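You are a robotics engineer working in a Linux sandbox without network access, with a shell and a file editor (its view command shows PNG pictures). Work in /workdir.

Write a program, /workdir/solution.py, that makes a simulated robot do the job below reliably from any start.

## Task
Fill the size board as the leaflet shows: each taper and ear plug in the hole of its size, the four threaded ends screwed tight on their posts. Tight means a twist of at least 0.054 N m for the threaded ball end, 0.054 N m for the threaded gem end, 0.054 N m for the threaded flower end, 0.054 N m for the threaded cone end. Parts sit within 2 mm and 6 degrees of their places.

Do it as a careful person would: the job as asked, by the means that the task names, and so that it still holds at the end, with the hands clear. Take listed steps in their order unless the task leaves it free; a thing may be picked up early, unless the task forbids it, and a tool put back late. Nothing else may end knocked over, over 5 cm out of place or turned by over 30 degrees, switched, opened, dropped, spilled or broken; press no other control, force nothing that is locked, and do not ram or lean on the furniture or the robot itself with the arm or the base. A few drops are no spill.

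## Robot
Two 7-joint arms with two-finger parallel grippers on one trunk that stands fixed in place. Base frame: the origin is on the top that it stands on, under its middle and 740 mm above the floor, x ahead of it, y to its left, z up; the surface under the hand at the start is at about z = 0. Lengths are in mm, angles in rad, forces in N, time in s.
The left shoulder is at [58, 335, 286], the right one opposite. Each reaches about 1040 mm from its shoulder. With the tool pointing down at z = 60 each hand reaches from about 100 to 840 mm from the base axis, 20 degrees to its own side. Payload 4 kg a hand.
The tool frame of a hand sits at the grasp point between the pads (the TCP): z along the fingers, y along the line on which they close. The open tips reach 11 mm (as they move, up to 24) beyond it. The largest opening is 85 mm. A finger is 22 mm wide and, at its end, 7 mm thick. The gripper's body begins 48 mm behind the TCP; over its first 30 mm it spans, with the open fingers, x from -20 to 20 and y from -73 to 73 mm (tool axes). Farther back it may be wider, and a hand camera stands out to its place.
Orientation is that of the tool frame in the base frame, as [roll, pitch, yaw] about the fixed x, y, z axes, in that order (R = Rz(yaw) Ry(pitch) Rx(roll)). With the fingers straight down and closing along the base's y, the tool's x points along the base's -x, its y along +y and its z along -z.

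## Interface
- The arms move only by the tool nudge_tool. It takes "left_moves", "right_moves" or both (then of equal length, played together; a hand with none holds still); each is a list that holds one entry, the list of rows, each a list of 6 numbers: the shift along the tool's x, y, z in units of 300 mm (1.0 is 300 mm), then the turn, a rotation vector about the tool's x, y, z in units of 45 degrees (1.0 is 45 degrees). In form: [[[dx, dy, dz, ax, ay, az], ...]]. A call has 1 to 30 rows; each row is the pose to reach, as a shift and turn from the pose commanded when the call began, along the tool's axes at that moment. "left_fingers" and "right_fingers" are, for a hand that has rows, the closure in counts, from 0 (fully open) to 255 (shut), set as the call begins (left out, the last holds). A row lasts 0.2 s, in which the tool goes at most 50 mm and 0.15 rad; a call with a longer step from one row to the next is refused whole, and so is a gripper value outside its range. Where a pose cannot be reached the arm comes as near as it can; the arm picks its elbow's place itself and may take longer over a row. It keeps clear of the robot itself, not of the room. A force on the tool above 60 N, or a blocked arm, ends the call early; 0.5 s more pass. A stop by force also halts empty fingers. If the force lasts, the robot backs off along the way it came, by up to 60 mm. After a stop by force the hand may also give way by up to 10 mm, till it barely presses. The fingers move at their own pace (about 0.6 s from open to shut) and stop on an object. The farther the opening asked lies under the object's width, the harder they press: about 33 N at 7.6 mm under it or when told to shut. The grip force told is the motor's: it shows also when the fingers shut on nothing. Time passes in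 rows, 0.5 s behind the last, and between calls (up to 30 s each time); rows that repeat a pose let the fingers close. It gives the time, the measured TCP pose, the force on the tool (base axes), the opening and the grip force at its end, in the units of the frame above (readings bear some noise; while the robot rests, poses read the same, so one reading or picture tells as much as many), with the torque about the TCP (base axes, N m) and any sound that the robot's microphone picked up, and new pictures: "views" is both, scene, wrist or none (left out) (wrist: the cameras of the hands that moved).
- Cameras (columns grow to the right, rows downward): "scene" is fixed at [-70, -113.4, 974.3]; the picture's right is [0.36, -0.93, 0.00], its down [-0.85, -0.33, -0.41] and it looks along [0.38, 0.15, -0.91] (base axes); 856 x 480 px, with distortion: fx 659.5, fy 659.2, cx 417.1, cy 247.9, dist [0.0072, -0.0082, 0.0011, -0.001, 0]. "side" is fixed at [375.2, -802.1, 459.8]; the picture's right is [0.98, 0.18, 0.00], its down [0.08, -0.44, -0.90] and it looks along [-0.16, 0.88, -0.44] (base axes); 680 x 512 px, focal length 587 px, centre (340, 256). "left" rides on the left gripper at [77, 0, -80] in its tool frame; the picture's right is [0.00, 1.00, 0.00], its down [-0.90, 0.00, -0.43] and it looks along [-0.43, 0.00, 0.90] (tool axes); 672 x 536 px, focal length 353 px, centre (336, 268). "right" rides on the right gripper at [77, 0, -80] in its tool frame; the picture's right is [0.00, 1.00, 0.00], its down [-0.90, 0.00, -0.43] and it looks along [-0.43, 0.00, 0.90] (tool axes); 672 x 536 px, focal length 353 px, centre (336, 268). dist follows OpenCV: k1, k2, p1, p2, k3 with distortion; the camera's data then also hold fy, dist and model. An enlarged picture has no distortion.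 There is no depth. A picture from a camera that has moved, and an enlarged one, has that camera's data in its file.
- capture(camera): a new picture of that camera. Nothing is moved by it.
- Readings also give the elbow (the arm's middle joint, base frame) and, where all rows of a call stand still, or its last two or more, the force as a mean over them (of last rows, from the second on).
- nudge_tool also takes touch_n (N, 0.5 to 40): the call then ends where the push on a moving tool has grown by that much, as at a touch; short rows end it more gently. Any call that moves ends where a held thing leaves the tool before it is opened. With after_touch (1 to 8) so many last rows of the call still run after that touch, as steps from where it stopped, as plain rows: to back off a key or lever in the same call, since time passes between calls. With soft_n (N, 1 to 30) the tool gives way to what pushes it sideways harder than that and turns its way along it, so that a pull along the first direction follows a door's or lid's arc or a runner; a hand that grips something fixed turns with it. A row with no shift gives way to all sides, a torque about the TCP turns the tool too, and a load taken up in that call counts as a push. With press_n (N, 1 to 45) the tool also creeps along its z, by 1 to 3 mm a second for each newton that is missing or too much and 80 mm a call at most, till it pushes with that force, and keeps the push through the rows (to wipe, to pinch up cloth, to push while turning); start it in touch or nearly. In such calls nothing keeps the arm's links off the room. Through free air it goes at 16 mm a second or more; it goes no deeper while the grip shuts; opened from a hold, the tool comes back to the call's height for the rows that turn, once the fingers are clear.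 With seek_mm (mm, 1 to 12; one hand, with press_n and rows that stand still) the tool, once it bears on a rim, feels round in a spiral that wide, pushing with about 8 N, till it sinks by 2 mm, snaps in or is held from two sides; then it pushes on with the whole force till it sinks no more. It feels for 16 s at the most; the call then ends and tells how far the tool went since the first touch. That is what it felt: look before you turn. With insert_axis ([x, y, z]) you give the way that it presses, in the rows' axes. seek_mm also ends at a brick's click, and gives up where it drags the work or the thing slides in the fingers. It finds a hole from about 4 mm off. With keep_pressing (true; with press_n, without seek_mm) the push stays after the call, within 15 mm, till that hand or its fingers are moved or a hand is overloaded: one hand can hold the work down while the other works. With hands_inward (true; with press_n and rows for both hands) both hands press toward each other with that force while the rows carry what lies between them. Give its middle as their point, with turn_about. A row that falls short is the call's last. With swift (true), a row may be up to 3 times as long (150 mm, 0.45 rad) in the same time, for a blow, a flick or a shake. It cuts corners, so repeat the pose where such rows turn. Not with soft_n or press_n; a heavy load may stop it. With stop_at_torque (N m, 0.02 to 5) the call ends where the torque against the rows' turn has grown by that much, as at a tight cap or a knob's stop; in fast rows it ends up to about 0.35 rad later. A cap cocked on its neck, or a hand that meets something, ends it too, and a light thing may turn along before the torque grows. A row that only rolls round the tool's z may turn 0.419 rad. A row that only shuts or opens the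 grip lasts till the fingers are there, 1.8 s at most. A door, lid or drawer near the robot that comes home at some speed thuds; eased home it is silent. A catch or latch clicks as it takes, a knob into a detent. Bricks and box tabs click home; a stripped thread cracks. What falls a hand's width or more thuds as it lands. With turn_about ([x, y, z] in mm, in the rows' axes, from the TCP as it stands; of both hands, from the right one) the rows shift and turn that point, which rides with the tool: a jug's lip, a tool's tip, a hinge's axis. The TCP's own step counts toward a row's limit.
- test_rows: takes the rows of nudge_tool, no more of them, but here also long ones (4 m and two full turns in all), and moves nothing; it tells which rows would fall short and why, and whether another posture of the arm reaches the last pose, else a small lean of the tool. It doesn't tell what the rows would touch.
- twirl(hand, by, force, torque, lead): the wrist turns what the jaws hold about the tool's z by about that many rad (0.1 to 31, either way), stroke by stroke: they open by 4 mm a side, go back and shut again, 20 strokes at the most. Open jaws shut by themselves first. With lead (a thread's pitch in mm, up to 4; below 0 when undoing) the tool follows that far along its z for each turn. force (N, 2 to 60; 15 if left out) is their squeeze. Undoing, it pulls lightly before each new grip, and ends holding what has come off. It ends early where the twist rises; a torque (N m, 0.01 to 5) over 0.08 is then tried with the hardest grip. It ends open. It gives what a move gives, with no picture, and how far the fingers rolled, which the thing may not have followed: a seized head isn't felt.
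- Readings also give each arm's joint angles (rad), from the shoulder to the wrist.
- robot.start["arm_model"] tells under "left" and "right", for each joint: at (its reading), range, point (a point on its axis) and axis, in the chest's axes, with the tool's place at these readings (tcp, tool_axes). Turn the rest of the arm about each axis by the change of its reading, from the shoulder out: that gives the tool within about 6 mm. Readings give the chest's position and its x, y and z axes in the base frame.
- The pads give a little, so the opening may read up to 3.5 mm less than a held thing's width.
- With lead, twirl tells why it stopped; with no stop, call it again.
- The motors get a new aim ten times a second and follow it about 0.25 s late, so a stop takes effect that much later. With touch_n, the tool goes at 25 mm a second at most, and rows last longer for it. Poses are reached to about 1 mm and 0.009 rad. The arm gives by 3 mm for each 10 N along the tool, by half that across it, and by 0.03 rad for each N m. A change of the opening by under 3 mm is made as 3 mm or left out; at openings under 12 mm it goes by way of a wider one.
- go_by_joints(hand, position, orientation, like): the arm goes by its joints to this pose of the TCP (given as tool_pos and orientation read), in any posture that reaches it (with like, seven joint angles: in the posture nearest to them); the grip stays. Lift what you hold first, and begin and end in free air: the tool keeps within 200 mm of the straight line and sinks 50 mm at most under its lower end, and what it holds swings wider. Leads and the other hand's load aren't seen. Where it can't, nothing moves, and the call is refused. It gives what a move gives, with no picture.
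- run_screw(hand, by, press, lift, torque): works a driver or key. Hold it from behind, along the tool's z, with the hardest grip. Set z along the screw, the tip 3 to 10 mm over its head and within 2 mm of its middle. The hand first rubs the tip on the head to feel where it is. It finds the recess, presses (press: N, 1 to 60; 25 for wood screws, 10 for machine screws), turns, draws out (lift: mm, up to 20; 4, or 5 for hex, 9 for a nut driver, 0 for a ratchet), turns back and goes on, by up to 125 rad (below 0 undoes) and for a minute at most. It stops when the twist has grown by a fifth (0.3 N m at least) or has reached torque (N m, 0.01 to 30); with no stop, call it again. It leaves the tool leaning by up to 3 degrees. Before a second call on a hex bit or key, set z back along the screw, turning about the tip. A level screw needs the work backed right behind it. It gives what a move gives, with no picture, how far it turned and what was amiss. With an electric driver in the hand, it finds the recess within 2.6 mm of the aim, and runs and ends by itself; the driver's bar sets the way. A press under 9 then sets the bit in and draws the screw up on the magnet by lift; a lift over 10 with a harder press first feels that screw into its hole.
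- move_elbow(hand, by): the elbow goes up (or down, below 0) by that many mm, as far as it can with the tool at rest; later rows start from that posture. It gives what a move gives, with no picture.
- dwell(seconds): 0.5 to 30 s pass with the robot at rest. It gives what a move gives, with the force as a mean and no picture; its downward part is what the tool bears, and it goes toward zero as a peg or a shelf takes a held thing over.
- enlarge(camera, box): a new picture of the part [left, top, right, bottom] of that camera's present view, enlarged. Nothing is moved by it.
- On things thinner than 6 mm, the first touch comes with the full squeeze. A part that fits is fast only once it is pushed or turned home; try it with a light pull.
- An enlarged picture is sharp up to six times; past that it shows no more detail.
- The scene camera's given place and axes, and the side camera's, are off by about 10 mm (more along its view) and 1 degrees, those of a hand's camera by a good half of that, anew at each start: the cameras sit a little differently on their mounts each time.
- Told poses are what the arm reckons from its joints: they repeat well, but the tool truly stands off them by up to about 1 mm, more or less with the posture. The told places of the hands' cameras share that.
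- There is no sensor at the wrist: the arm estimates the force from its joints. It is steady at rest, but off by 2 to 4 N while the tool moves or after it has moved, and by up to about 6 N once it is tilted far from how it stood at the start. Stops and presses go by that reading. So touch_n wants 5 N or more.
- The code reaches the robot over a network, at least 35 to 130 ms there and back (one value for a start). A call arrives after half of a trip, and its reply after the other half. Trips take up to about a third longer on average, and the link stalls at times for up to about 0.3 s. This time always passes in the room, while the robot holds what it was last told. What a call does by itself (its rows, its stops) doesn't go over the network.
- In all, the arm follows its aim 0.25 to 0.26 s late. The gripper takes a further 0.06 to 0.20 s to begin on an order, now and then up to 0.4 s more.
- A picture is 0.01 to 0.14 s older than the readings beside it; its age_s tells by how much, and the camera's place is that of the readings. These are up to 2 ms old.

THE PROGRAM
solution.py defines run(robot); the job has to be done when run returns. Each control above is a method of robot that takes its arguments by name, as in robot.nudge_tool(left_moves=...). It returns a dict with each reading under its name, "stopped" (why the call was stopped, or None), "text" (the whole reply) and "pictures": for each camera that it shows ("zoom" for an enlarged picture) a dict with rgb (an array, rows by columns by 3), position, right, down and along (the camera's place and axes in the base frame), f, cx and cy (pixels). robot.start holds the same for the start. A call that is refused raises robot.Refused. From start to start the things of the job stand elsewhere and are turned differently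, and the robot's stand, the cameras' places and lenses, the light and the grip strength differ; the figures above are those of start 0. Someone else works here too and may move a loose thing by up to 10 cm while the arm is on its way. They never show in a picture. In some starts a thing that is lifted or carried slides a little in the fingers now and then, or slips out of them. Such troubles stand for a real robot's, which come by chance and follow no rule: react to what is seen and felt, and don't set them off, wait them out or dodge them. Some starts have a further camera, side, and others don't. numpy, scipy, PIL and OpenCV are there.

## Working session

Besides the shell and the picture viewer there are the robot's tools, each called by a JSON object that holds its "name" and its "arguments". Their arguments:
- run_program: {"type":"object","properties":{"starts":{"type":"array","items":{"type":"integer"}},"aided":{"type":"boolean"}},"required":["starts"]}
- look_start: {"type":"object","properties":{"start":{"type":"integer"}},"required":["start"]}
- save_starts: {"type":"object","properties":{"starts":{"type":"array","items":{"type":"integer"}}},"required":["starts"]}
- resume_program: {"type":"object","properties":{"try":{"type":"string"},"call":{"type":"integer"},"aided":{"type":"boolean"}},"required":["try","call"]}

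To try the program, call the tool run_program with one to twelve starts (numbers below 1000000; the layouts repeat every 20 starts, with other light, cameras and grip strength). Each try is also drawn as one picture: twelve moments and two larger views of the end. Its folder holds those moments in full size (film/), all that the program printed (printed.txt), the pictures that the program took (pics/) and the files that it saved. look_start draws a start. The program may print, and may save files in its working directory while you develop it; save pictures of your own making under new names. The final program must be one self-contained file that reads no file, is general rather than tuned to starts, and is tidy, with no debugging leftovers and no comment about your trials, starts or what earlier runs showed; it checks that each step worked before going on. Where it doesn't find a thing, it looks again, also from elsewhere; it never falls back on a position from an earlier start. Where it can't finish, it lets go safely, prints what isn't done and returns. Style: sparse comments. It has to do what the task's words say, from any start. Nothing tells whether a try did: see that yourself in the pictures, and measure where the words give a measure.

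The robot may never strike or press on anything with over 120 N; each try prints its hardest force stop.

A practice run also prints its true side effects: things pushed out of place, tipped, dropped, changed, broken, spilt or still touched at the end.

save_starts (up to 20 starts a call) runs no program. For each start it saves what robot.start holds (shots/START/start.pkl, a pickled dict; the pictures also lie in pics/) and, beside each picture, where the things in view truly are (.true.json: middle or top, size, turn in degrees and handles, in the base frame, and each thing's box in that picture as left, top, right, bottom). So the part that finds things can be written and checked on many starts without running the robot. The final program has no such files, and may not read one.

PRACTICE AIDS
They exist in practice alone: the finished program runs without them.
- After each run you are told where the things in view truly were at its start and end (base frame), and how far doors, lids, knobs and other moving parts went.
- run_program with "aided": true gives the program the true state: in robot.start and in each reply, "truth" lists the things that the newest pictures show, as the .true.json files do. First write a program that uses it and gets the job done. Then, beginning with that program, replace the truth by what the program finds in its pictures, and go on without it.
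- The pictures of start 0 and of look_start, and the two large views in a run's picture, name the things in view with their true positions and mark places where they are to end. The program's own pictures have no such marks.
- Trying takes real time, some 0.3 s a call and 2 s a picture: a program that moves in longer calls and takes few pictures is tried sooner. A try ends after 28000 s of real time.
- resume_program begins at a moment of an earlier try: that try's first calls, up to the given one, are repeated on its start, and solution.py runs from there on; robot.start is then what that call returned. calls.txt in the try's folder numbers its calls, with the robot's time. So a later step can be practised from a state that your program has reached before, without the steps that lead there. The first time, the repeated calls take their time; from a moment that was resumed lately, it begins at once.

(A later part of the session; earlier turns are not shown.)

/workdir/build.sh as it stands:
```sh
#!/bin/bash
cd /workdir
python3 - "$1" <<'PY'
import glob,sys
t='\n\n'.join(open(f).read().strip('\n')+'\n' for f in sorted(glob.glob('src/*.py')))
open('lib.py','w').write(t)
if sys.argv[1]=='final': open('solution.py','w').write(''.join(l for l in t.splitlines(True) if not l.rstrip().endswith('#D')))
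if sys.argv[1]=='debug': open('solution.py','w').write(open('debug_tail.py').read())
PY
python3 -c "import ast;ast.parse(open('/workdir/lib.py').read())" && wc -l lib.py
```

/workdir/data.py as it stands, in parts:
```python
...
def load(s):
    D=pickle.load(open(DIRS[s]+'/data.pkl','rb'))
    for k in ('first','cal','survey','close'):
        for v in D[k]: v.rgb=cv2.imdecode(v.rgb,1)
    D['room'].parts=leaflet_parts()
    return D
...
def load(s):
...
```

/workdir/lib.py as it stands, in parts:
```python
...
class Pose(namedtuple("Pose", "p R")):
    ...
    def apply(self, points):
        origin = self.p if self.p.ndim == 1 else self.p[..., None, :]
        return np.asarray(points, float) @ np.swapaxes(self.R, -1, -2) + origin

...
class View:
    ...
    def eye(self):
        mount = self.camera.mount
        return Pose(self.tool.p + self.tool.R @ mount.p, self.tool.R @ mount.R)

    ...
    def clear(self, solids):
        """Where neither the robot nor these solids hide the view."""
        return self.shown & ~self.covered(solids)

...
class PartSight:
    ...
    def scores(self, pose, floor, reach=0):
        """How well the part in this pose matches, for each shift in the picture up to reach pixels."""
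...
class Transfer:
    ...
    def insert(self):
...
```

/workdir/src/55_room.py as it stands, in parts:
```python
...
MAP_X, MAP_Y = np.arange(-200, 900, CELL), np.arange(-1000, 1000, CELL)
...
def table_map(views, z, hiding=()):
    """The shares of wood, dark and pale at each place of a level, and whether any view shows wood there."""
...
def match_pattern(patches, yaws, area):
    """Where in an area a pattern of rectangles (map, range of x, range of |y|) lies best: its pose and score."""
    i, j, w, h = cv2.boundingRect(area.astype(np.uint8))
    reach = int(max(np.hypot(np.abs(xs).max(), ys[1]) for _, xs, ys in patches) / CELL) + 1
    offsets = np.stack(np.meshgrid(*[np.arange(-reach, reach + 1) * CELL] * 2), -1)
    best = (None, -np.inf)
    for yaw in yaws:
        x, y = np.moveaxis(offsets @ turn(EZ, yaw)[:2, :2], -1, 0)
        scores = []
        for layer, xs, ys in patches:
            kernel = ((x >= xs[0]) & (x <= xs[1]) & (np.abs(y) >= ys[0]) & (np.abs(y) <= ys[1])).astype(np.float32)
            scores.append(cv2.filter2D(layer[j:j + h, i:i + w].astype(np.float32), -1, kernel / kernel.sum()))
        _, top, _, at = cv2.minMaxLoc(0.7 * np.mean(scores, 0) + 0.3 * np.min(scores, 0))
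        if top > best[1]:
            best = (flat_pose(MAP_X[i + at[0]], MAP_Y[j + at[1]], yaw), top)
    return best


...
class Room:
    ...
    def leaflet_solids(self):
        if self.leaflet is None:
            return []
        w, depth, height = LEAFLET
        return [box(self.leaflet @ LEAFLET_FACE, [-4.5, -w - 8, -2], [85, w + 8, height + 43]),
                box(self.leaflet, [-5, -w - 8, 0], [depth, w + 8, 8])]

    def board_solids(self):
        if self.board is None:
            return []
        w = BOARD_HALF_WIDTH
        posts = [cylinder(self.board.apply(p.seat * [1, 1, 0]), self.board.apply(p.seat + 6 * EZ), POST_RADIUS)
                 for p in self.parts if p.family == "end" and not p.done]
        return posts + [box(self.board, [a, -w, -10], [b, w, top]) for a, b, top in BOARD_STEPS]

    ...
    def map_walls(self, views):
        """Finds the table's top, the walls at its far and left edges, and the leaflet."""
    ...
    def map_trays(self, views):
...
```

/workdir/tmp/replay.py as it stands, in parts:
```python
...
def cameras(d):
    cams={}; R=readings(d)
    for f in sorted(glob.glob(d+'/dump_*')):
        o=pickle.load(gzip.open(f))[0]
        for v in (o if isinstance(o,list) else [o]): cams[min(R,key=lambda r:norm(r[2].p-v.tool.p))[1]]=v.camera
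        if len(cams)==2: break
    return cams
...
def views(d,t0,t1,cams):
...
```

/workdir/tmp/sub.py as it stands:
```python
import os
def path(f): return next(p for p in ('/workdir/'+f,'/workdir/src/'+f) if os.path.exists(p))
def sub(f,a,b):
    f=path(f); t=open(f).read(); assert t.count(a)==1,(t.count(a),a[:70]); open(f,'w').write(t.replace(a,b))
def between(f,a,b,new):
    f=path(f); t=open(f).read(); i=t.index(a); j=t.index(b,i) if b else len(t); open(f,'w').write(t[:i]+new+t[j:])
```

View /workdir/tmp/o.png

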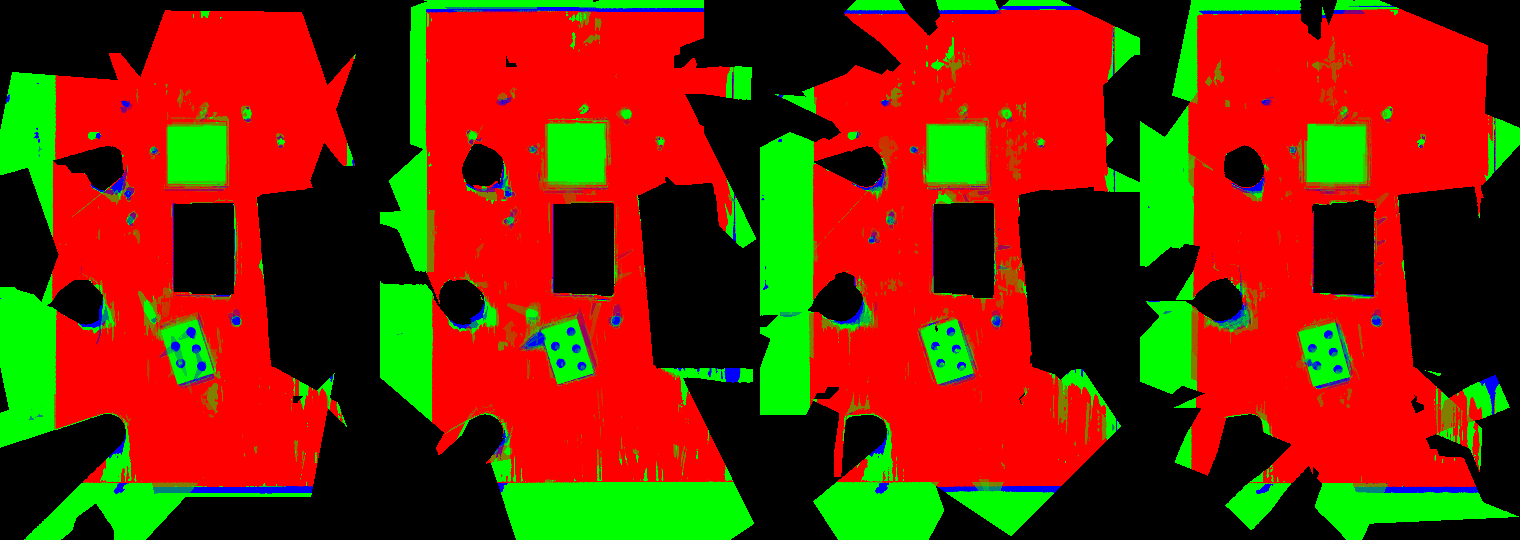

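```bash
cd /workdir; python3 - <<'E'
import sys; sys.path.insert(0,'tmp')
from sub import *
sub('src/55_room.py','''            scores.append(cv2.filter2D(layer[j:j + h, i:i + w].astype(np.float32), -1, kernel / kernel.sum()))''',
'''            window = layer[j:j + h, i:i + w].astype(np.float32)
            scores.append(cv2.filter2D(window, -1, kernel / kernel.sum(), borderType=cv2.BORDER_CONSTANT))''')
E
./build.sh debug; cat > tmp/t_rack2.py <<'E'
import sys,os; sys.path.insert(0,'tmp')
from replay import *
mt=lib.match_turned; S=[]
def spy(*a): r=mt(*a); S.append(round(r[1],2)); return r
lib.match_turned=spy; ims=[]
for d in sys.argv[1:]:
  cams=cameras(d); room=pickle.load(gzip.open(sorted(glob.glob(d+'/dump_*_board.pkl'))[0]))[1]
  T=[float(l.split()[-1]) for l in open(d+'/trace.txt') if l.startswith('PART')]; T=[0]+T; over=views(d,0,40,cams)[:2]
  print(d)
  for a,b in zip(T,T[1:]):
    if b-a<170: continue
    V=[v for v in views(d,a,b,cams) if 'zoom' in v.file and v.eye.p[2]>260]
    if len(V)<8: continue
    S.clear(); room.map_walls(over+V); room.map_trays(V); print('  ',round(a),room.leaflet.p[:2],room.back,room.left,room.right,room.rack.p[:2],round(np.degrees(np.arctan2(*room.rack.R[1::-1,0]))),room.pad.p[:2],S)
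    if '4070' in d:
        w,dk,pl,_=table_map(V,16,room.leaflet_solids()+room.board_solids()); im=(np.dstack([w,pl,dk])*255).astype(np.uint8)[460:580,160:280]; im=cv2.resize(im,None,fx=2.5,fy=2.5)
        c=room.rack.apply([[47,70,0],[47,-70,0],[-47,-70,0],[-47,70,0]])[:,:2]-[MAP_X[160],MAP_Y[460]]; cv2.polylines(im,[c.astype(np.int32)+1],True,(255,255,255)); ims.append(im)
if ims: cv2.imwrite('tmp/o.png',np.hstack(ims)[...,::-1])
E
(python3 tmp/t_rack2.py runs/032_start4026 > tmp/a.txt 2>&1 & python3 tmp/t_rack2.py runs/032_start4070 runs/032_start4047 > tmp/b.txt 2>&1; wait); cat tmp/a.txt tmp/b.txt
```

```text
2028 lib.py
runs/032_start4026
   0 [467.5 -47.5] 700.0 470.0 -730.0 [267.5 130. ] -18 [ 290. -365.] [0.85, 0.82, 0.7]
   524 [467.5 -47.5] 700.0 470.0 -730.0 [267.5 132.5] -18 [ 290.  -367.5] [0.84, 0.79, 0.73]
   1098 [467.5 -47.5] 700.0 470.0 -730.0 [267.5 130. ] -17 [ 290.  -367.5] [0.87, 0.85, 0.69]
   1951 [467.5 -47.5] 700.0 470.0 -730.0 [265.  142.5] -10 [ 290.  -367.5] [0.84, 0.83, 0.65]
   2184 [467.5 -47.5] 700.0 470.0 -730.0 [260. 135.] -14 [ 290. -365.] [0.86, 0.82, 0.75]
   2886 [467.5 -47.5] 700.0 470.0 -730.0 [257.5 132.5] -15 [ 290. -365.] [0.86, 0.84, 0.75]
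   3788 [467.5 -47.5] 700.0 470.0 -730.0 [260. 140.] -15 [ 290.  -367.5] [0.85, 0.8, 0.72]
   4502 [467.5 -47.5] 700.0 470.0 -730.0 [260.  137.5] -15 [ 290.  -367.5] [0.86, 0.84, 0.74]
runs/032_start4070
   0 [487.5  30. ] 700.0 665.0 -530.0 [355. 305.] -37 [ 297.5 -172.5] [0.85, 0.85, 0.74]
   655 [487.5  30. ] 700.0 665.0 -530.0 [362.5 317.5] -36 [ 297.5 -172.5] [0.84, 0.82, 0.73]
   1081 [487.5  30. ] 700.0 667.5 -530.0 [357.5 310. ] -37 [ 297.5 -175. ] [0.85, 0.82, 0.78]
   1533 [487.5  30. ] 700.0 667.5 -530.0 [355.  307.5] -36 [ 297.5 -175. ] [0.85, 0.79, 0.74]
   2577 [487.5  30. ] 700.0 667.5 -530.0 [355.  307.5] -36 [ 297.5 -172.5] [0.86, 0.84, 0.74]
runs/032_start4047
   0 [415.  75.] 650.0 665.0 -527.5 [215.  337.5] -22 [ 225. -160.] [0.97, 0.81, 0.74]
   772 [415.  75.] 650.0 665.0 -525.0 [212.5 332.5] -22 [ 222.5 -160. ] [0.97, 0.84, 0.76]
   1302 [412.5  75. ] 650.0 665.0 -527.5 [212.5 327.5] -24 [ 225. -160.] [0.98, 0.85, 0.72]
   1890 [415.  75.] 647.5 665.0 -527.5 [215. 335.] -22 [ 225. -160.] [0.98, 0.81, 0.78]
```

View /workdir/tmp/o.png

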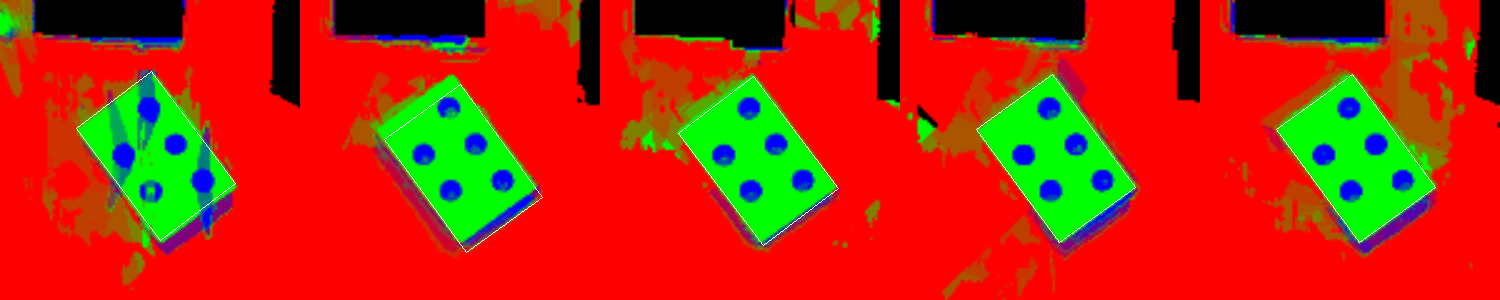

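```bash
cd /workdir && ls && cat build.sh && wc -l src/*.py && cat DROP
```

```text
DROP
__pycache__
all_truth.txt
bak
build.sh
data.py
debug_tail.py
devlib.py
kin.py
lib.py
mont.py
ortho.py
pics
runs
shots
solution.py
src
start0
tmp
#!/bin/bash
cd /workdir
python3 - "$1" <<'PY'
import glob,sys
t='\n\n'.join(open(f).read().strip('\n')+'\n' for f in sorted(glob.glob('src/*.py')))
open('lib.py','w').write(t)
if sys.argv[1]=='final': open('solution.py','w').write(''.join(l for l in t.splitlines(True) if not l.rstrip().endswith('#D')))
if sys.argv[1]=='debug': open('solution.py','w').write(open('debug_tail.py').read())
PY
python3 -c "import ast;ast.parse(open('/workdir/lib.py').read())" && wc -l lib.py
   123 src/10_base.py
   341 src/20_arm.py
   111 src/30_parts.py
   152 src/40_view.py
    96 src/50_board.py
   194 src/55_room.py
   256 src/60_find.py
   245 src/70_plan.py
   181 src/80_scout.py
   311 src/90_job.py
  2010 total
0.35
```

```bash
cd /workdir && cat src/55_room.py
```

```text
# ---------------------------------------------------------------- the table and what stands on it

CELL = 2.5
MAP_X, MAP_Y = np.arange(-200, 900, CELL), np.arange(-1000, 1000, CELL)
FAR = 3000


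def map_cell(point):
    return np.searchsorted(MAP_Y[:-1], point[1]), np.searchsorted(MAP_X[:-1], point[0])


def table_map(views, z, hiding=()):
    """The shares of wood, dark and pale at each place of a level, and whether any view shows wood there."""
    grid = np.stack([*np.meshgrid(MAP_X, MAP_Y), np.full((len(MAP_Y), len(MAP_X)), z)], -1)
    total, wood = np.zeros(grid.shape, np.float32), np.zeros(grid.shape[:2], bool)
    for view in views:
        pixels = view.project(grid).astype(np.float32)
        seen = view.within(pixels, view.clear(hiding))
        surfaces = cv2.remap(view.surfaces(), pixels, None, cv2.INTER_LINEAR) * seen[..., None]
        total += surfaces
        wood |= cv2.blur(surfaces[..., 0], (3, 3)) > 0.7
    return *np.moveaxis(total / np.maximum(total.sum(-1, keepdims=True), 1e-3), -1, 0), wood


def match_pattern(patches, yaws, area):
    """Where in an area a pattern of rectangles (map, range of x, range of |y|) lies best: its pose and score."""
    i, j, w, h = cv2.boundingRect(area.astype(np.uint8))
    reach = int(max(np.hypot(np.abs(xs).max(), ys[1]) for _, xs, ys in patches) / CELL) + 1
    offsets = np.stack(np.meshgrid(*[np.arange(-reach, reach + 1) * CELL] * 2), -1)
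    best = (None, -np.inf)
    for yaw in yaws:
        x, y = np.moveaxis(offsets @ turn(EZ, yaw)[:2, :2], -1, 0)
        scores = []
        for layer, xs, ys in patches:
            kernel = ((x >= xs[0]) & (x <= xs[1]) & (np.abs(y) >= ys[0]) & (np.abs(y) <= ys[1])).astype(np.float32)
            window = layer[j:j + h, i:i + w].astype(np.float32)
            scores.append(cv2.filter2D(window, -1, kernel / kernel.sum(), borderType=cv2.BORDER_CONSTANT))
        _, top, _, at = cv2.minMaxLoc(0.7 * np.mean(scores, 0) + 0.3 * np.min(scores, 0))
        if top > best[1]:
            best = (flat_pose(MAP_X[i + at[0]], MAP_Y[j + at[1]], yaw), top)
    return best


def match_turned(patches, span, area):
    pose, _ = match_pattern(patches, np.arange(-span, span, 10) * DEG, area)
    return match_pattern(patches, np.arctan2(pose.R[1, 0], pose.R[0, 0]) + np.arange(-5, 6) * DEG, area)


def slab(pose, size, margin=0.0):
    x, y, top = size
    return box(pose, [-x - margin, -y - margin, -10], [x + margin, y + margin, top])


class Room:
    """What is known of the walls and of the things on the table."""

    def __init__(self, arms):
        links = np.vstack([p + r[:, None] for p, r in (arm.chain.link_spheres(arm.q) for arm in arms)])
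        # Until the walls are seen, the arms keep to the space that they span already.
        self.back = max(arm.pose.p[0] for arm in arms) + 190
        self.left = max(links[:, 1].max() + 30, arms[0].chain.shoulder[1] + 130)
        self.ground = min(arm.pose.p[2] for arm in arms) - 30
        self.right = self.leaflet = self.board = self.rack = self.pad = self.wood = self.table = None
        self.parts = leaflet_parts()

    def walls(self):
        return [box(ORIGIN, [-FAR, -FAR, -200], [FAR, FAR, self.ground]),
                box(ORIGIN, [self.back - 5, -FAR, 0], [FAR, FAR, FAR]),
                box(ORIGIN, [-FAR, self.left - 5, 0], [FAR, FAR, FAR]),
                box(ORIGIN, [self.back - 105, -FAR, 225], [FAR, FAR, 420])]  # goods on the wall's hooks

    def leaflet_solids(self):
        if self.leaflet is None:
            return []
        w, depth, height = LEAFLET
        return [box(self.leaflet @ LEAFLET_FACE, [-4.5, -w - 8, -2], [85, w + 8, height + 43]),
                box(self.leaflet, [-5, -w - 8, 0], [depth, w + 8, 8])]

    def board_solids(self):
        if self.board is None:
            return []
        w = BOARD_HALF_WIDTH
        posts = [cylinder(self.board.apply(p.seat * [1, 1, 0]), self.board.apply(p.seat + 6 * EZ), POST_RADIUS)
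                 for p in self.parts if p.family == "end" and not p.done]
        return posts + [box(self.board, [a, -w, -10], [b, w, top]) for a, b, top in BOARD_STEPS]

    def tray_solids(self, margin=2.0):
        return [slab(pose, size, margin) for pose, size in ((self.rack, RACK), (self.pad, PAD)) if pose is not None]

    def part_solids(self, but=None):
        return [s for p in self.parts if p is not but and p.pose is not None for s in p.solids(p.pose)]

    def solids(self, but=None):
        return self.walls() + self.leaflet_solids() + self.board_solids() + self.tray_solids() + self.part_solids(but)

    def floor(self, points):
        """The height of what lies under each point: the table, the pad, the rack or the board."""
        height = np.zeros(points.shape[:-1])
        slabs = [(pose, -x, x, y, top) for pose, (x, y, top) in ((self.pad, PAD), (self.rack, RACK)) if pose is not None]
        for pose, front, back, side, top in slabs + [(self.board, a, b, BOARD_HALF_WIDTH, z) for a, b, z in BOARD_STEPS]:
            x, y, _ = np.moveaxis(pose.inverse().apply(points), -1, 0)
            height = np.where((x > front) & (x < back) & (np.abs(y) < side), top, height)
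        return height

    def settle(self, part, place, heading):
        """How a long part lies with its middle over place, maybe across steps; and the lowest floor under it."""
        tilts, along = np.arange(56, 125, 2)[:, None] * DEG, np.linspace(0, part.height, 16) - part.height / 2
        floors = self.floor(place + (along * np.sin(tilts))[..., None] * turn(EZ, heading)[:, 0])
        radii = np.interp(along + part.height / 2, *part.profile.T)
        heights = (floors + radii * np.sin(tilts) - along * np.cos(tilts)).max(1)
        k = np.argmin(heights - 0.15 * part.height * np.cos(tilts[:, 0]))
        frame = turn(EZ, heading) @ turn(EY, tilts[k, 0])
        return Pose(np.r_[place[:2], heights[k]] - frame @ part.middle, frame), floors[k].min()

    def uneven(self, part, pose):
        """Whether there are steps or holes under a part."""
        floors = self.floor(pose.apply(part.cloud[::6]))
        return np.ptp(floors) > 0 or floors[0] in SUNK

    def doubt(self, part, pose, floor):
        """What speaks against a part resting so: an unusual tilt, or another floor under it."""
        beneath = self.floor(pose.apply(part.middle) + 3 * np.vstack([circle(8), EZ]))
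        astray = 0 if part.family == "taper" and pose.axis[2] < 0.7 else np.mean(beneath != floor)
        return 0.15 * astray + 0.04 * (pose.axis[2] < -0.5) + 0.01 * (pose.axis[2] < 0.9)

    def screens(self, part):
        """What could be taken for the part: the leaflet's print and the seated parts; if it is black, more."""
        screens = [s for p in self.parts if p.done for s in p.solids(p.pose)]
        screens.append(box(self.leaflet @ LEAFLET_FACE, [0, -LEAFLET[0] - 5, 10], [1, LEAFLET[0] + 5, LEAFLET[2] + 43]))
        if part.colour == BLACK:
            (front, back, top), w = BOARD_STEPS[0], BOARD_HALF_WIDTH
            corners = [(front, w), (front, -w), (back, -w), (back, w)]
            screens += [box(self.board, [*a, 0], [*b, top]) for a, b in zip(corners, np.roll(corners, 1, 0))]
            screens += [cylinder(*self.board.apply([p.seat * [1, 1, 0] + z * EZ for z in (top, p.rim)]), p.radius)
                        for p in self.pending()]
            screens += [] if self.rack is None else [slab(self.rack, RACK)]
        return screens

    def on_table(self, point):
        return self.table[map_cell(point)]

    def seat(self, part):
        return self.board @ Pose(part.seat, np.eye(3))

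    def at_seat(self, part):
        return norm((part.pose.p - self.seat(part).p) / [3, 3, 4]) < 1 and part.pose.axis[2] > 0.98

    def move_board(self, pose):
        self.board = pose
        for part in self.parts:
            if part.done:
                part.pose = self.seat(part)

    def pending(self):
        return [part for part in self.parts if not part.done]

    def map_walls(self, views):
        """Finds the table's top, the walls at its far and left edges, and the leaflet."""
        _, _, pale, wood = table_map(views, 0)
        _, labels, stats, _ = cv2.connectedComponentsWithStats(cv2.dilate(wood.astype(np.uint8), np.ones((15, 15))))
        wood = wood & (labels == 1 + stats[1:, cv2.CC_STAT_AREA].argmax())
        xs, ys = MAP_X[wood.sum(0) * CELL > 70], MAP_Y[wood.sum(1) * CELL > 100]
        table = ((MAP_X >= xs[0]) & (MAP_X <= xs[-1])) & ((MAP_Y >= ys[0]) & (MAP_Y <= ys[-1]))[:, None]
        w, depth, _ = LEAFLET
        patches = [(pale, (2, 20), (0, w - 3)), (~wood, (20, depth - 20), (0, w - 3)), (wood, (-20, -2), (0, w)),
                   (wood, (0, 60), (w + 3, w + 25)), (~wood, (3, 60), (w - 25, w - 3))]
        leaflet, score = match_turned(patches, 40, table)
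        if score < 0.6:
            raise Setback("the leaflet isn't found")
        self.wood, self.table, self.leaflet = wood, table, leaflet
        self.back, self.left, self.right, self.ground = xs[-1], ys[-1], ys[0], min(self.ground, TALLEST)

    def map_board(self, view):
        (front, back, _), (step, _, z), _ = BOARD_STEPS
        _, dark, pale, _ = table_map([view], z, self.leaflet_solids())
        w = BOARD_HALF_WIDTH
        patches = [(dark, (front + 3, step - 3), (0, w)), (pale, (step + 3, step + 25), (0, w)),
                   (pale, (step + 25, back - 3), (0, w)), (1 - dark, (front - 25, front - 5), (0, w)),
                   (1 - dark, (front, step), (w + 4, w + 24)), (dark, (front + 3, step - 3), (w - 24, w - 4))]
        board, score = match_turned(patches, 180, self.table)
        if score < 0.6:
            raise Setback("the board isn't found")
        self.move_board(board)

    def map_trays(self, views):
        self.pad = self.rack = None
        for name, (x, y, top), border in (("pad", PAD, 5), ("rack", RACK, 0)):
            _, dark, pale, _ = table_map(views, top, self.leaflet_solids() + self.board_solids() + self.tray_solids())
            grey, x, y = (dark + pale) * self.table, x - border, y - border
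            patches = [(grey, (-x, x), (0, y)), (grey, (-x, x), (y - 10, y)), (1 - grey, (-x, x), (y + 1, y + 11)),
                       (grey, (-x, 10 - x), (0, y)), (1 - grey, (-x - 11, -x - 1), (0, y)),
                       (grey, (x - 10, x), (0, y)), (1 - grey, (x + 1, x + 11), (0, y))]
            pose, score = match_turned(patches, 90, self.table)
            setattr(self, name, pose if score > 0.62 else None)
```

```bash
cd /workdir && cat src/90_job.py
```

```text
# ---------------------------------------------------------------- the job

TWIST = 0.11  # N m; the ends count as tight from 0.054
LEAD = 0.7
ENTRY = {"taper": 8, "plug": 4, "end": 2.5}  # how far past the rim a foot has to get to count as in


def aligned(axis, goal):
    """The least turn that brings one direction to another."""
    return from_rotvec(unit(np.cross(axis, goal)) * angle_between(axis, goal))


def shows_at_seat(view, part, room):
    """Whether the part is seen at its seat, and about as well as anywhere near it."""
    seat = room.seat(part)
    sight = PartSight(view, part, seat.apply(part.middle))
    there, near = (sight.search(seat, room.floor(seat.p), reach)[0] for reach in (1.5, 8))
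    print("  check", part.name, round(there, 2), round(near, 2)) #D
    dump("seat", view, part, room.board) #D
    return there > max(CREDIBLE, near - 0.15)


class Transfer:
    """One part's way in one hand, from the approach to the release."""

    def __init__(self, scout, part):
        self.scout, self.room, self.part = scout, scout.room, part
        for other in self.room.pending():
            if other is not part and other.pose is not None and overlap(part, self.room.seat(part), other, other.pose):
                raise Setback(f"the {other.name} lies in its place")
        self.plan = Planner(self.room, scout.arms, part).plan()
        self.arm, self.grasp = self.plan.pick.arm, self.plan.grasp
        self.held = self.width = None  # the part in the tool's frame; the opening when it was gripped
        print("  plan", self.arm.hand, self.grasp.goal, "angle", round(angle_between(-self.grasp.hold.axis, EZ) / DEG), "pitch", round(self.grasp.pitch / DEG), "open", round(self.plan.opening), "cost", round(self.plan.cost, 1), self.plan.put.pose.p.round()) #D

    def run(self):
        try:
            seated = self.room.at_seat(self.part) and self.grasp.goal == "board"
            self.grip()
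            if not seated:
                self.lift()
            if self.grasp.goal != "board":
                return self.put_down(self.plan.put)
            if not seated:
                self.insert()
            self.push_home()
        except (Setback, Halt):
            self.give_up()
            raise

    @property
    def foot(self):
        return (self.arm.pose @ self.held).p

    def holding(self):
        least = 4 if self.grasp.goal == "aside" else 2 * self.part.pieces[0][-1, 1] - 3.5
        return least < self.arm.width < self.grasp.width + 2.5

    def slide(self, pose, **options):
        stopped = self.arm.slide(pose, **options)
        if stopped:
            raise Setback(stopped)

    def aim_at_part(self):
        """Looks at the part from where the approach begins, and gives that pose anew."""
        part = self.part
        sight = PartSight(self.arm.look(part.centre, part.height + 55), part, part.centre)
        match = sight.match(part.pose, part.floor, 8)
        score, pose, _ = fit_part([sight], match.pose, part.floor, [5, 5, 0.02, 0.05, 0.05, 2])
        print("  near", round(score, 2), (pose.p - part.pose.p).round(1)) #D
        if score < CREDIBLE or norm(pose.p - part.pose.p) > 6:
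            dump("near", sight.view, part, part.pose) #D
            raise Setback(f"the {part.name} isn't where it was")
        start = self.plan.pick.pose.shifted(pose.apply(part.middle) - part.centre)
        if part.lies:
            start = pose @ part.pose.inverse() @ self.plan.pick.pose
        part.pose = pose
        return start

    def grip(self):
        arm, part = self.arm, self.part
        part.tries += 1
        part.failures.append((self.grasp.goal, self.plan.pick.pose.R))
        arm.fingers(self.plan.opening)
        self.scout.go(self.plan.pick)
        start = self.aim_at_part()
        goal = start.shifted(self.grasp.back * start.axis)
        self.slide(start.shifted(5 * start.axis))
        arm.slide(goal, touch_n=10)
        if norm(arm.pose.p - goal.p) < 2.5:
            arm.fingers(max(self.grasp.width - 22, 0))
        print("  grip", arm.width, round(self.grasp.width, 1), (arm.pose.p - goal.p).round(1)) #D
        if not self.holding():
            arm.fingers(self.plan.opening)
            arm.slide(start)
            raise Setback(f"the fingers didn't get hold of the {part.name}")
        self.held, self.width, part.pose = arm.pose.inverse() @ part.pose, arm.width, None
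        if self.grasp.goal != "aside":
            self.held = self.centred(self.held)
        spheres = part.spheres()
        arm.load = np.c_[self.held.apply(spheres[:, :3]), spheres[:, 3] + 2]

    def centred(self, held):
        """The nearest pose in the tool's frame that lies square between the fingers."""
        frame = aligned(held.axis, unit(held.axis * [1, 0, 1])) @ held.R
        return Pose(held.apply(self.part.middle) * [1, 0, 1] - frame @ self.part.middle, frame)

    def lift(self):
        arm = self.arm
        self.slide(arm.aim.shifted((max(self.part.floor - self.foot[2], 0) + 4) * EZ))
        self.slide(arm.aim.shifted(-30 * arm.aim.axis))
        self.measure_held()
        self.part.failures.clear()

    def measure_held(self):
        """Sees how the part sits in the fingers. Gives how far it has moved in them."""
        arm, part, before = self.arm, self.part, self.held
        if not self.holding():
            raise Setback(f"the {part.name} slipped out")
        if self.grasp.goal == "aside":
            return 0.0
        pose = arm.pose @ self.centred(before)
        centre = pose.apply(part.middle)
        view = arm.look(centre, part.height + 45)
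        sight = PartSight(view, part, centre, held=True)
        slid = (arm.pose.inverse() @ sight.match(pose, -FAR, 7, arm.pose.axis).pose)
        fits = [fit_part([sight], guess, -FAR, [2, 0.1, 0.1, 0.3, 3, 0.3], arm.pose.R)
                for guess in (pose, arm.pose @ self.centred(slid))]
        score, fitted, _ = fits[int(fits[1].score > fits[0].score + 0.05)]
        new = arm.pose.inverse() @ fitted #D
        print("  held", [round(float(f.score), 2) for f in fits], (new.p - self.held.p).round(1), (to_rotvec(new.R @ self.held.R.T) / DEG).round(1), "w", arm.width) #D
        if score < 0.5 or norm(new.p - self.held.p) > 2: dump("held", view, part, pose) #D
        if score > CREDIBLE:
            self.held = arm.pose.inverse() @ fitted
        return norm(self.held.p - before.p)

    def placed(self, foot, axis=EZ):
        """The tool's pose that brings the held part's foot there, with this axis."""
        frame = aligned(self.arm.aim.R @ self.held.axis, axis) @ self.arm.aim.R
        return Pose(foot - frame @ self.held.p, frame)

    def lower(self, goal):
        """Moves toward the goal till something is felt."""
        self.arm.slide(goal, step=2.0, touch_n=6)

    def release(self, back):
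        arm = self.arm
        arm.fingers(release_width(self.grasp))
        self.held, arm.load = None, arm.load[:0]
        self.slide(arm.aim.shifted(-back * arm.aim.axis))

    def put_down(self, put):
        arm, part = self.arm, self.part
        self.scout.go(put)
        self.measure_held()
        planned = put.pose.shifted(-30 * EZ) @ self.grasp.hold.inverse()
        self.slide(self.placed(planned.p + 6 * EZ, planned.axis), touch_n=12)
        self.lower(arm.aim.shifted(-11 * EZ))
        print("  down", (self.foot - planned.p).round(1), arm.read("contact_force")) #D
        arm.slide(arm.pose.shifted(0.7 * EZ))
        heading = np.arctan2(planned.axis[1], planned.axis[0])
        tilt = 0 if self.grasp.goal == "standing" else abs(self.grasp.pitch)
        part.pose, part.floor = part.resting(planned.apply(part.middle) * [1, 1, 0], tilt, heading), 0
        self.release(self.grasp.back)

    def over_seat(self, height):
        return self.placed(self.room.board.apply(np.r_[self.part.seat[:2], height]))

    def sight_board(self, slack):
        return self.scout.sight_board(self.arm.look(), slack, self.part.solids(self.arm.pose @ self.held))

    def check_hold(self, moved=0.0):
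        """Gives up if the part is seen to have moved in the fingers, or if their opening tells so."""
        if not self.holding():
            raise Setback(f"the {self.part.name} slipped out")
        if moved > 2.5 or abs(self.arm.width - self.width) > 1.3 + 2 * self.part.ragged:
            raise Setback(f"the {self.part.name} slid in the fingers")

    def insert(self):
        arm, part = self.arm, self.part
        self.check_hold()
        self.scout.go(self.plan.put)
        if not self.sight_board(15):
            self.scout.review_board([arm])
            self.scout.go(Planner(self.room, [arm], part).put(arm, self.grasp))
            if not self.sight_board(15):
                raise Setback("the board isn't found")
        self.check_hold(self.measure_held())
        self.slide(self.over_seat(HOVER - 5))
        self.slide(self.over_seat(part.rim + 12), touch_n=12)
        self.sight_board(3)
        self.check_hold(self.measure_held())
        self.slide(self.over_seat(part.rim + 4), touch_n=12)
        self.lower(self.over_seat(part.seat[2] - 2))
        print("  touch", (self.foot - self.room.seat(part).p).round(1), arm.read("contact_force")) #D
        self.check_hold()

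    def push_home(self):
        arm, part, seat = self.arm, self.part, self.room.seat(self.part)
        inside = part.rim - ENTRY[part.family]
        arm.press(8, rows=6)
        print("  press", (self.foot - seat.p).round(1), arm.read("contact_force")) #D
        if self.foot[2] > inside:
            arm.press(8, seek_mm=3)
            print("  seek", (self.foot - seat.p).round(1), self.scout.rig.reading["stopped"]) #D
        self.check_hold()
        if self.foot[2] > inside or norm((self.foot - seat.p)[:2]) > 4:
            raise Setback(f"the {part.name} doesn't go in")
        part.pose, part.floor = seat, float(self.room.floor(seat.p))
        threaded = part.family == "end" and self.screw() > 4 * np.pi
        self.release(self.grasp.back)
        self.scout.sight_board(arm.look(), 4)
        if not (threaded or shows_at_seat(arm.look(part.centre, part.height + 55), part, self.room)):
            raise Setback(f"the {part.name} doesn't sit right")
        part.pose, part.done = self.room.seat(part), True

    def screw(self):
        """Turns the end till two tries in a row stop at the twist. Gives how far it has turned."""
        arm, self.held, tight, turned = self.arm, None, 0, 0.0
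        start = arm.pose.p
        for _ in range(7):
            reply = self.scout.rig.call("twirl", hand=arm.hand, by=25, force=18, torque=TWIST, lead=LEAD)
            arm.aim, turned = arm.pose, turned + reply["fingers rolled"]
            print("  twirl", reply["fingers rolled"], reply["strokes"], (arm.pose.p - self.room.seat(self.part).p).round(1), reply["stopped"]) #D
            print("  joints", arm.q, arm.read("elbow")) #D
            tight = tight + 1 if any(word in (reply["stopped"] or "") for word in ("twist", "too hard")) else 0
            if tight == 2:
                return turned
            if reply["stopped"] and not tight or norm((arm.pose.p - start)[:2]) > 5:
                break
        self.release(self.grasp.back)
        raise Setback(f"the {self.part.name} doesn't get tight")

    def give_up(self):
        """Leaves the part on the table, if it is still in the hand, and the hand in free air."""
        arm, part = self.arm, self.part
        if self.held is None:
            return
        below = self.foot * [1, 1, 0]
        arm.slide(arm.pose.shifted(max(HOVER - self.foot[2], 0) * EZ))
        if self.holding():
            self.grasp = self.grasp._replace(goal="standing" if self.grasp.goal == "board" else self.grasp.goal)
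            with contextlib.suppress(Setback):
                return self.put_down(Planner(self.room, self.scout.arms, part).put(arm, self.grasp))
        if self.held is not None and self.holding():
            self.lower(arm.pose.shifted(-self.foot[2] * EZ))
        if part.pose is None:
            part.pose = part.resting(below, 0, 0)
        self.release(10)


class Job(Scout):
    def prepare(self):
        for step in (self.find_room, *(functools.partial(self.calibrate, arm) for arm in self.arms), self.survey):
            for attempt in range(4):
                try:
                    step()
                    break
                except Setback as error:
                    if attempt == 3:
                        raise
                    print(f"Looking again: {error}.")

    def fit(self, part):
        """Tries to get one part to its seat. Gives what stood in the way, if it didn't."""
        setbacks = []
        for _ in range(30):
            print("PART", part.name, round(self.rig.reading["clock"])) #D
            try:
                if part.pose is not None and self.inspect(part):
                    Transfer(self, part).run()
                else:
                    self.survey()
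                    raise Setback("it isn't found" if part.pose is None else "it was elsewhere")
            except Setback as error:
                print(f"Setback with the {part.name}: {error}.")
                setbacks.append(str(error))
            if part.done:
                return None
            if setbacks and setbacks.count(setbacks[-1]) > (1 if part.pose is None else 6):
                break
        return setbacks[-1] if setbacks else "it doesn't come to stand"

    def check(self):
        """Looks over the board; a taper or plug that shows at its seat in no view counts as not done."""
        doubtful, room = [part for part in self.room.parts if part.done and part.family != "end"], self.room
        for bearing in (0, 45, -45, 180):
            if doubtful:
                view = self.show(room.board.apply([0, 0, 30]), 300, slant=30, bearing=bearing).look(room.board.p, 300)
                self.sight_board(view, 6)
                doubtful = [part for part in doubtful if not shows_at_seat(view, part, room)]
        for part in doubtful:
            part.done = False


def run(robot):
    job, reasons = Job(robot), {}
    try:
        job.prepare()
        for _ in range(3):
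            reasons = {part: job.fit(part) for part in job.room.pending()}
            job.check()
            if not job.room.pending():
                break
    except (Setback, Halt) as error:
        print(f"Stopped: {error}.")
    for arm in job.arms:
        with contextlib.suppress(Setback):
            job.park(arm)
    for part in job.room.pending():
        print(f"Not done: the {part.name} ({reasons.get(part) or 'not seen at its place'}).")
```

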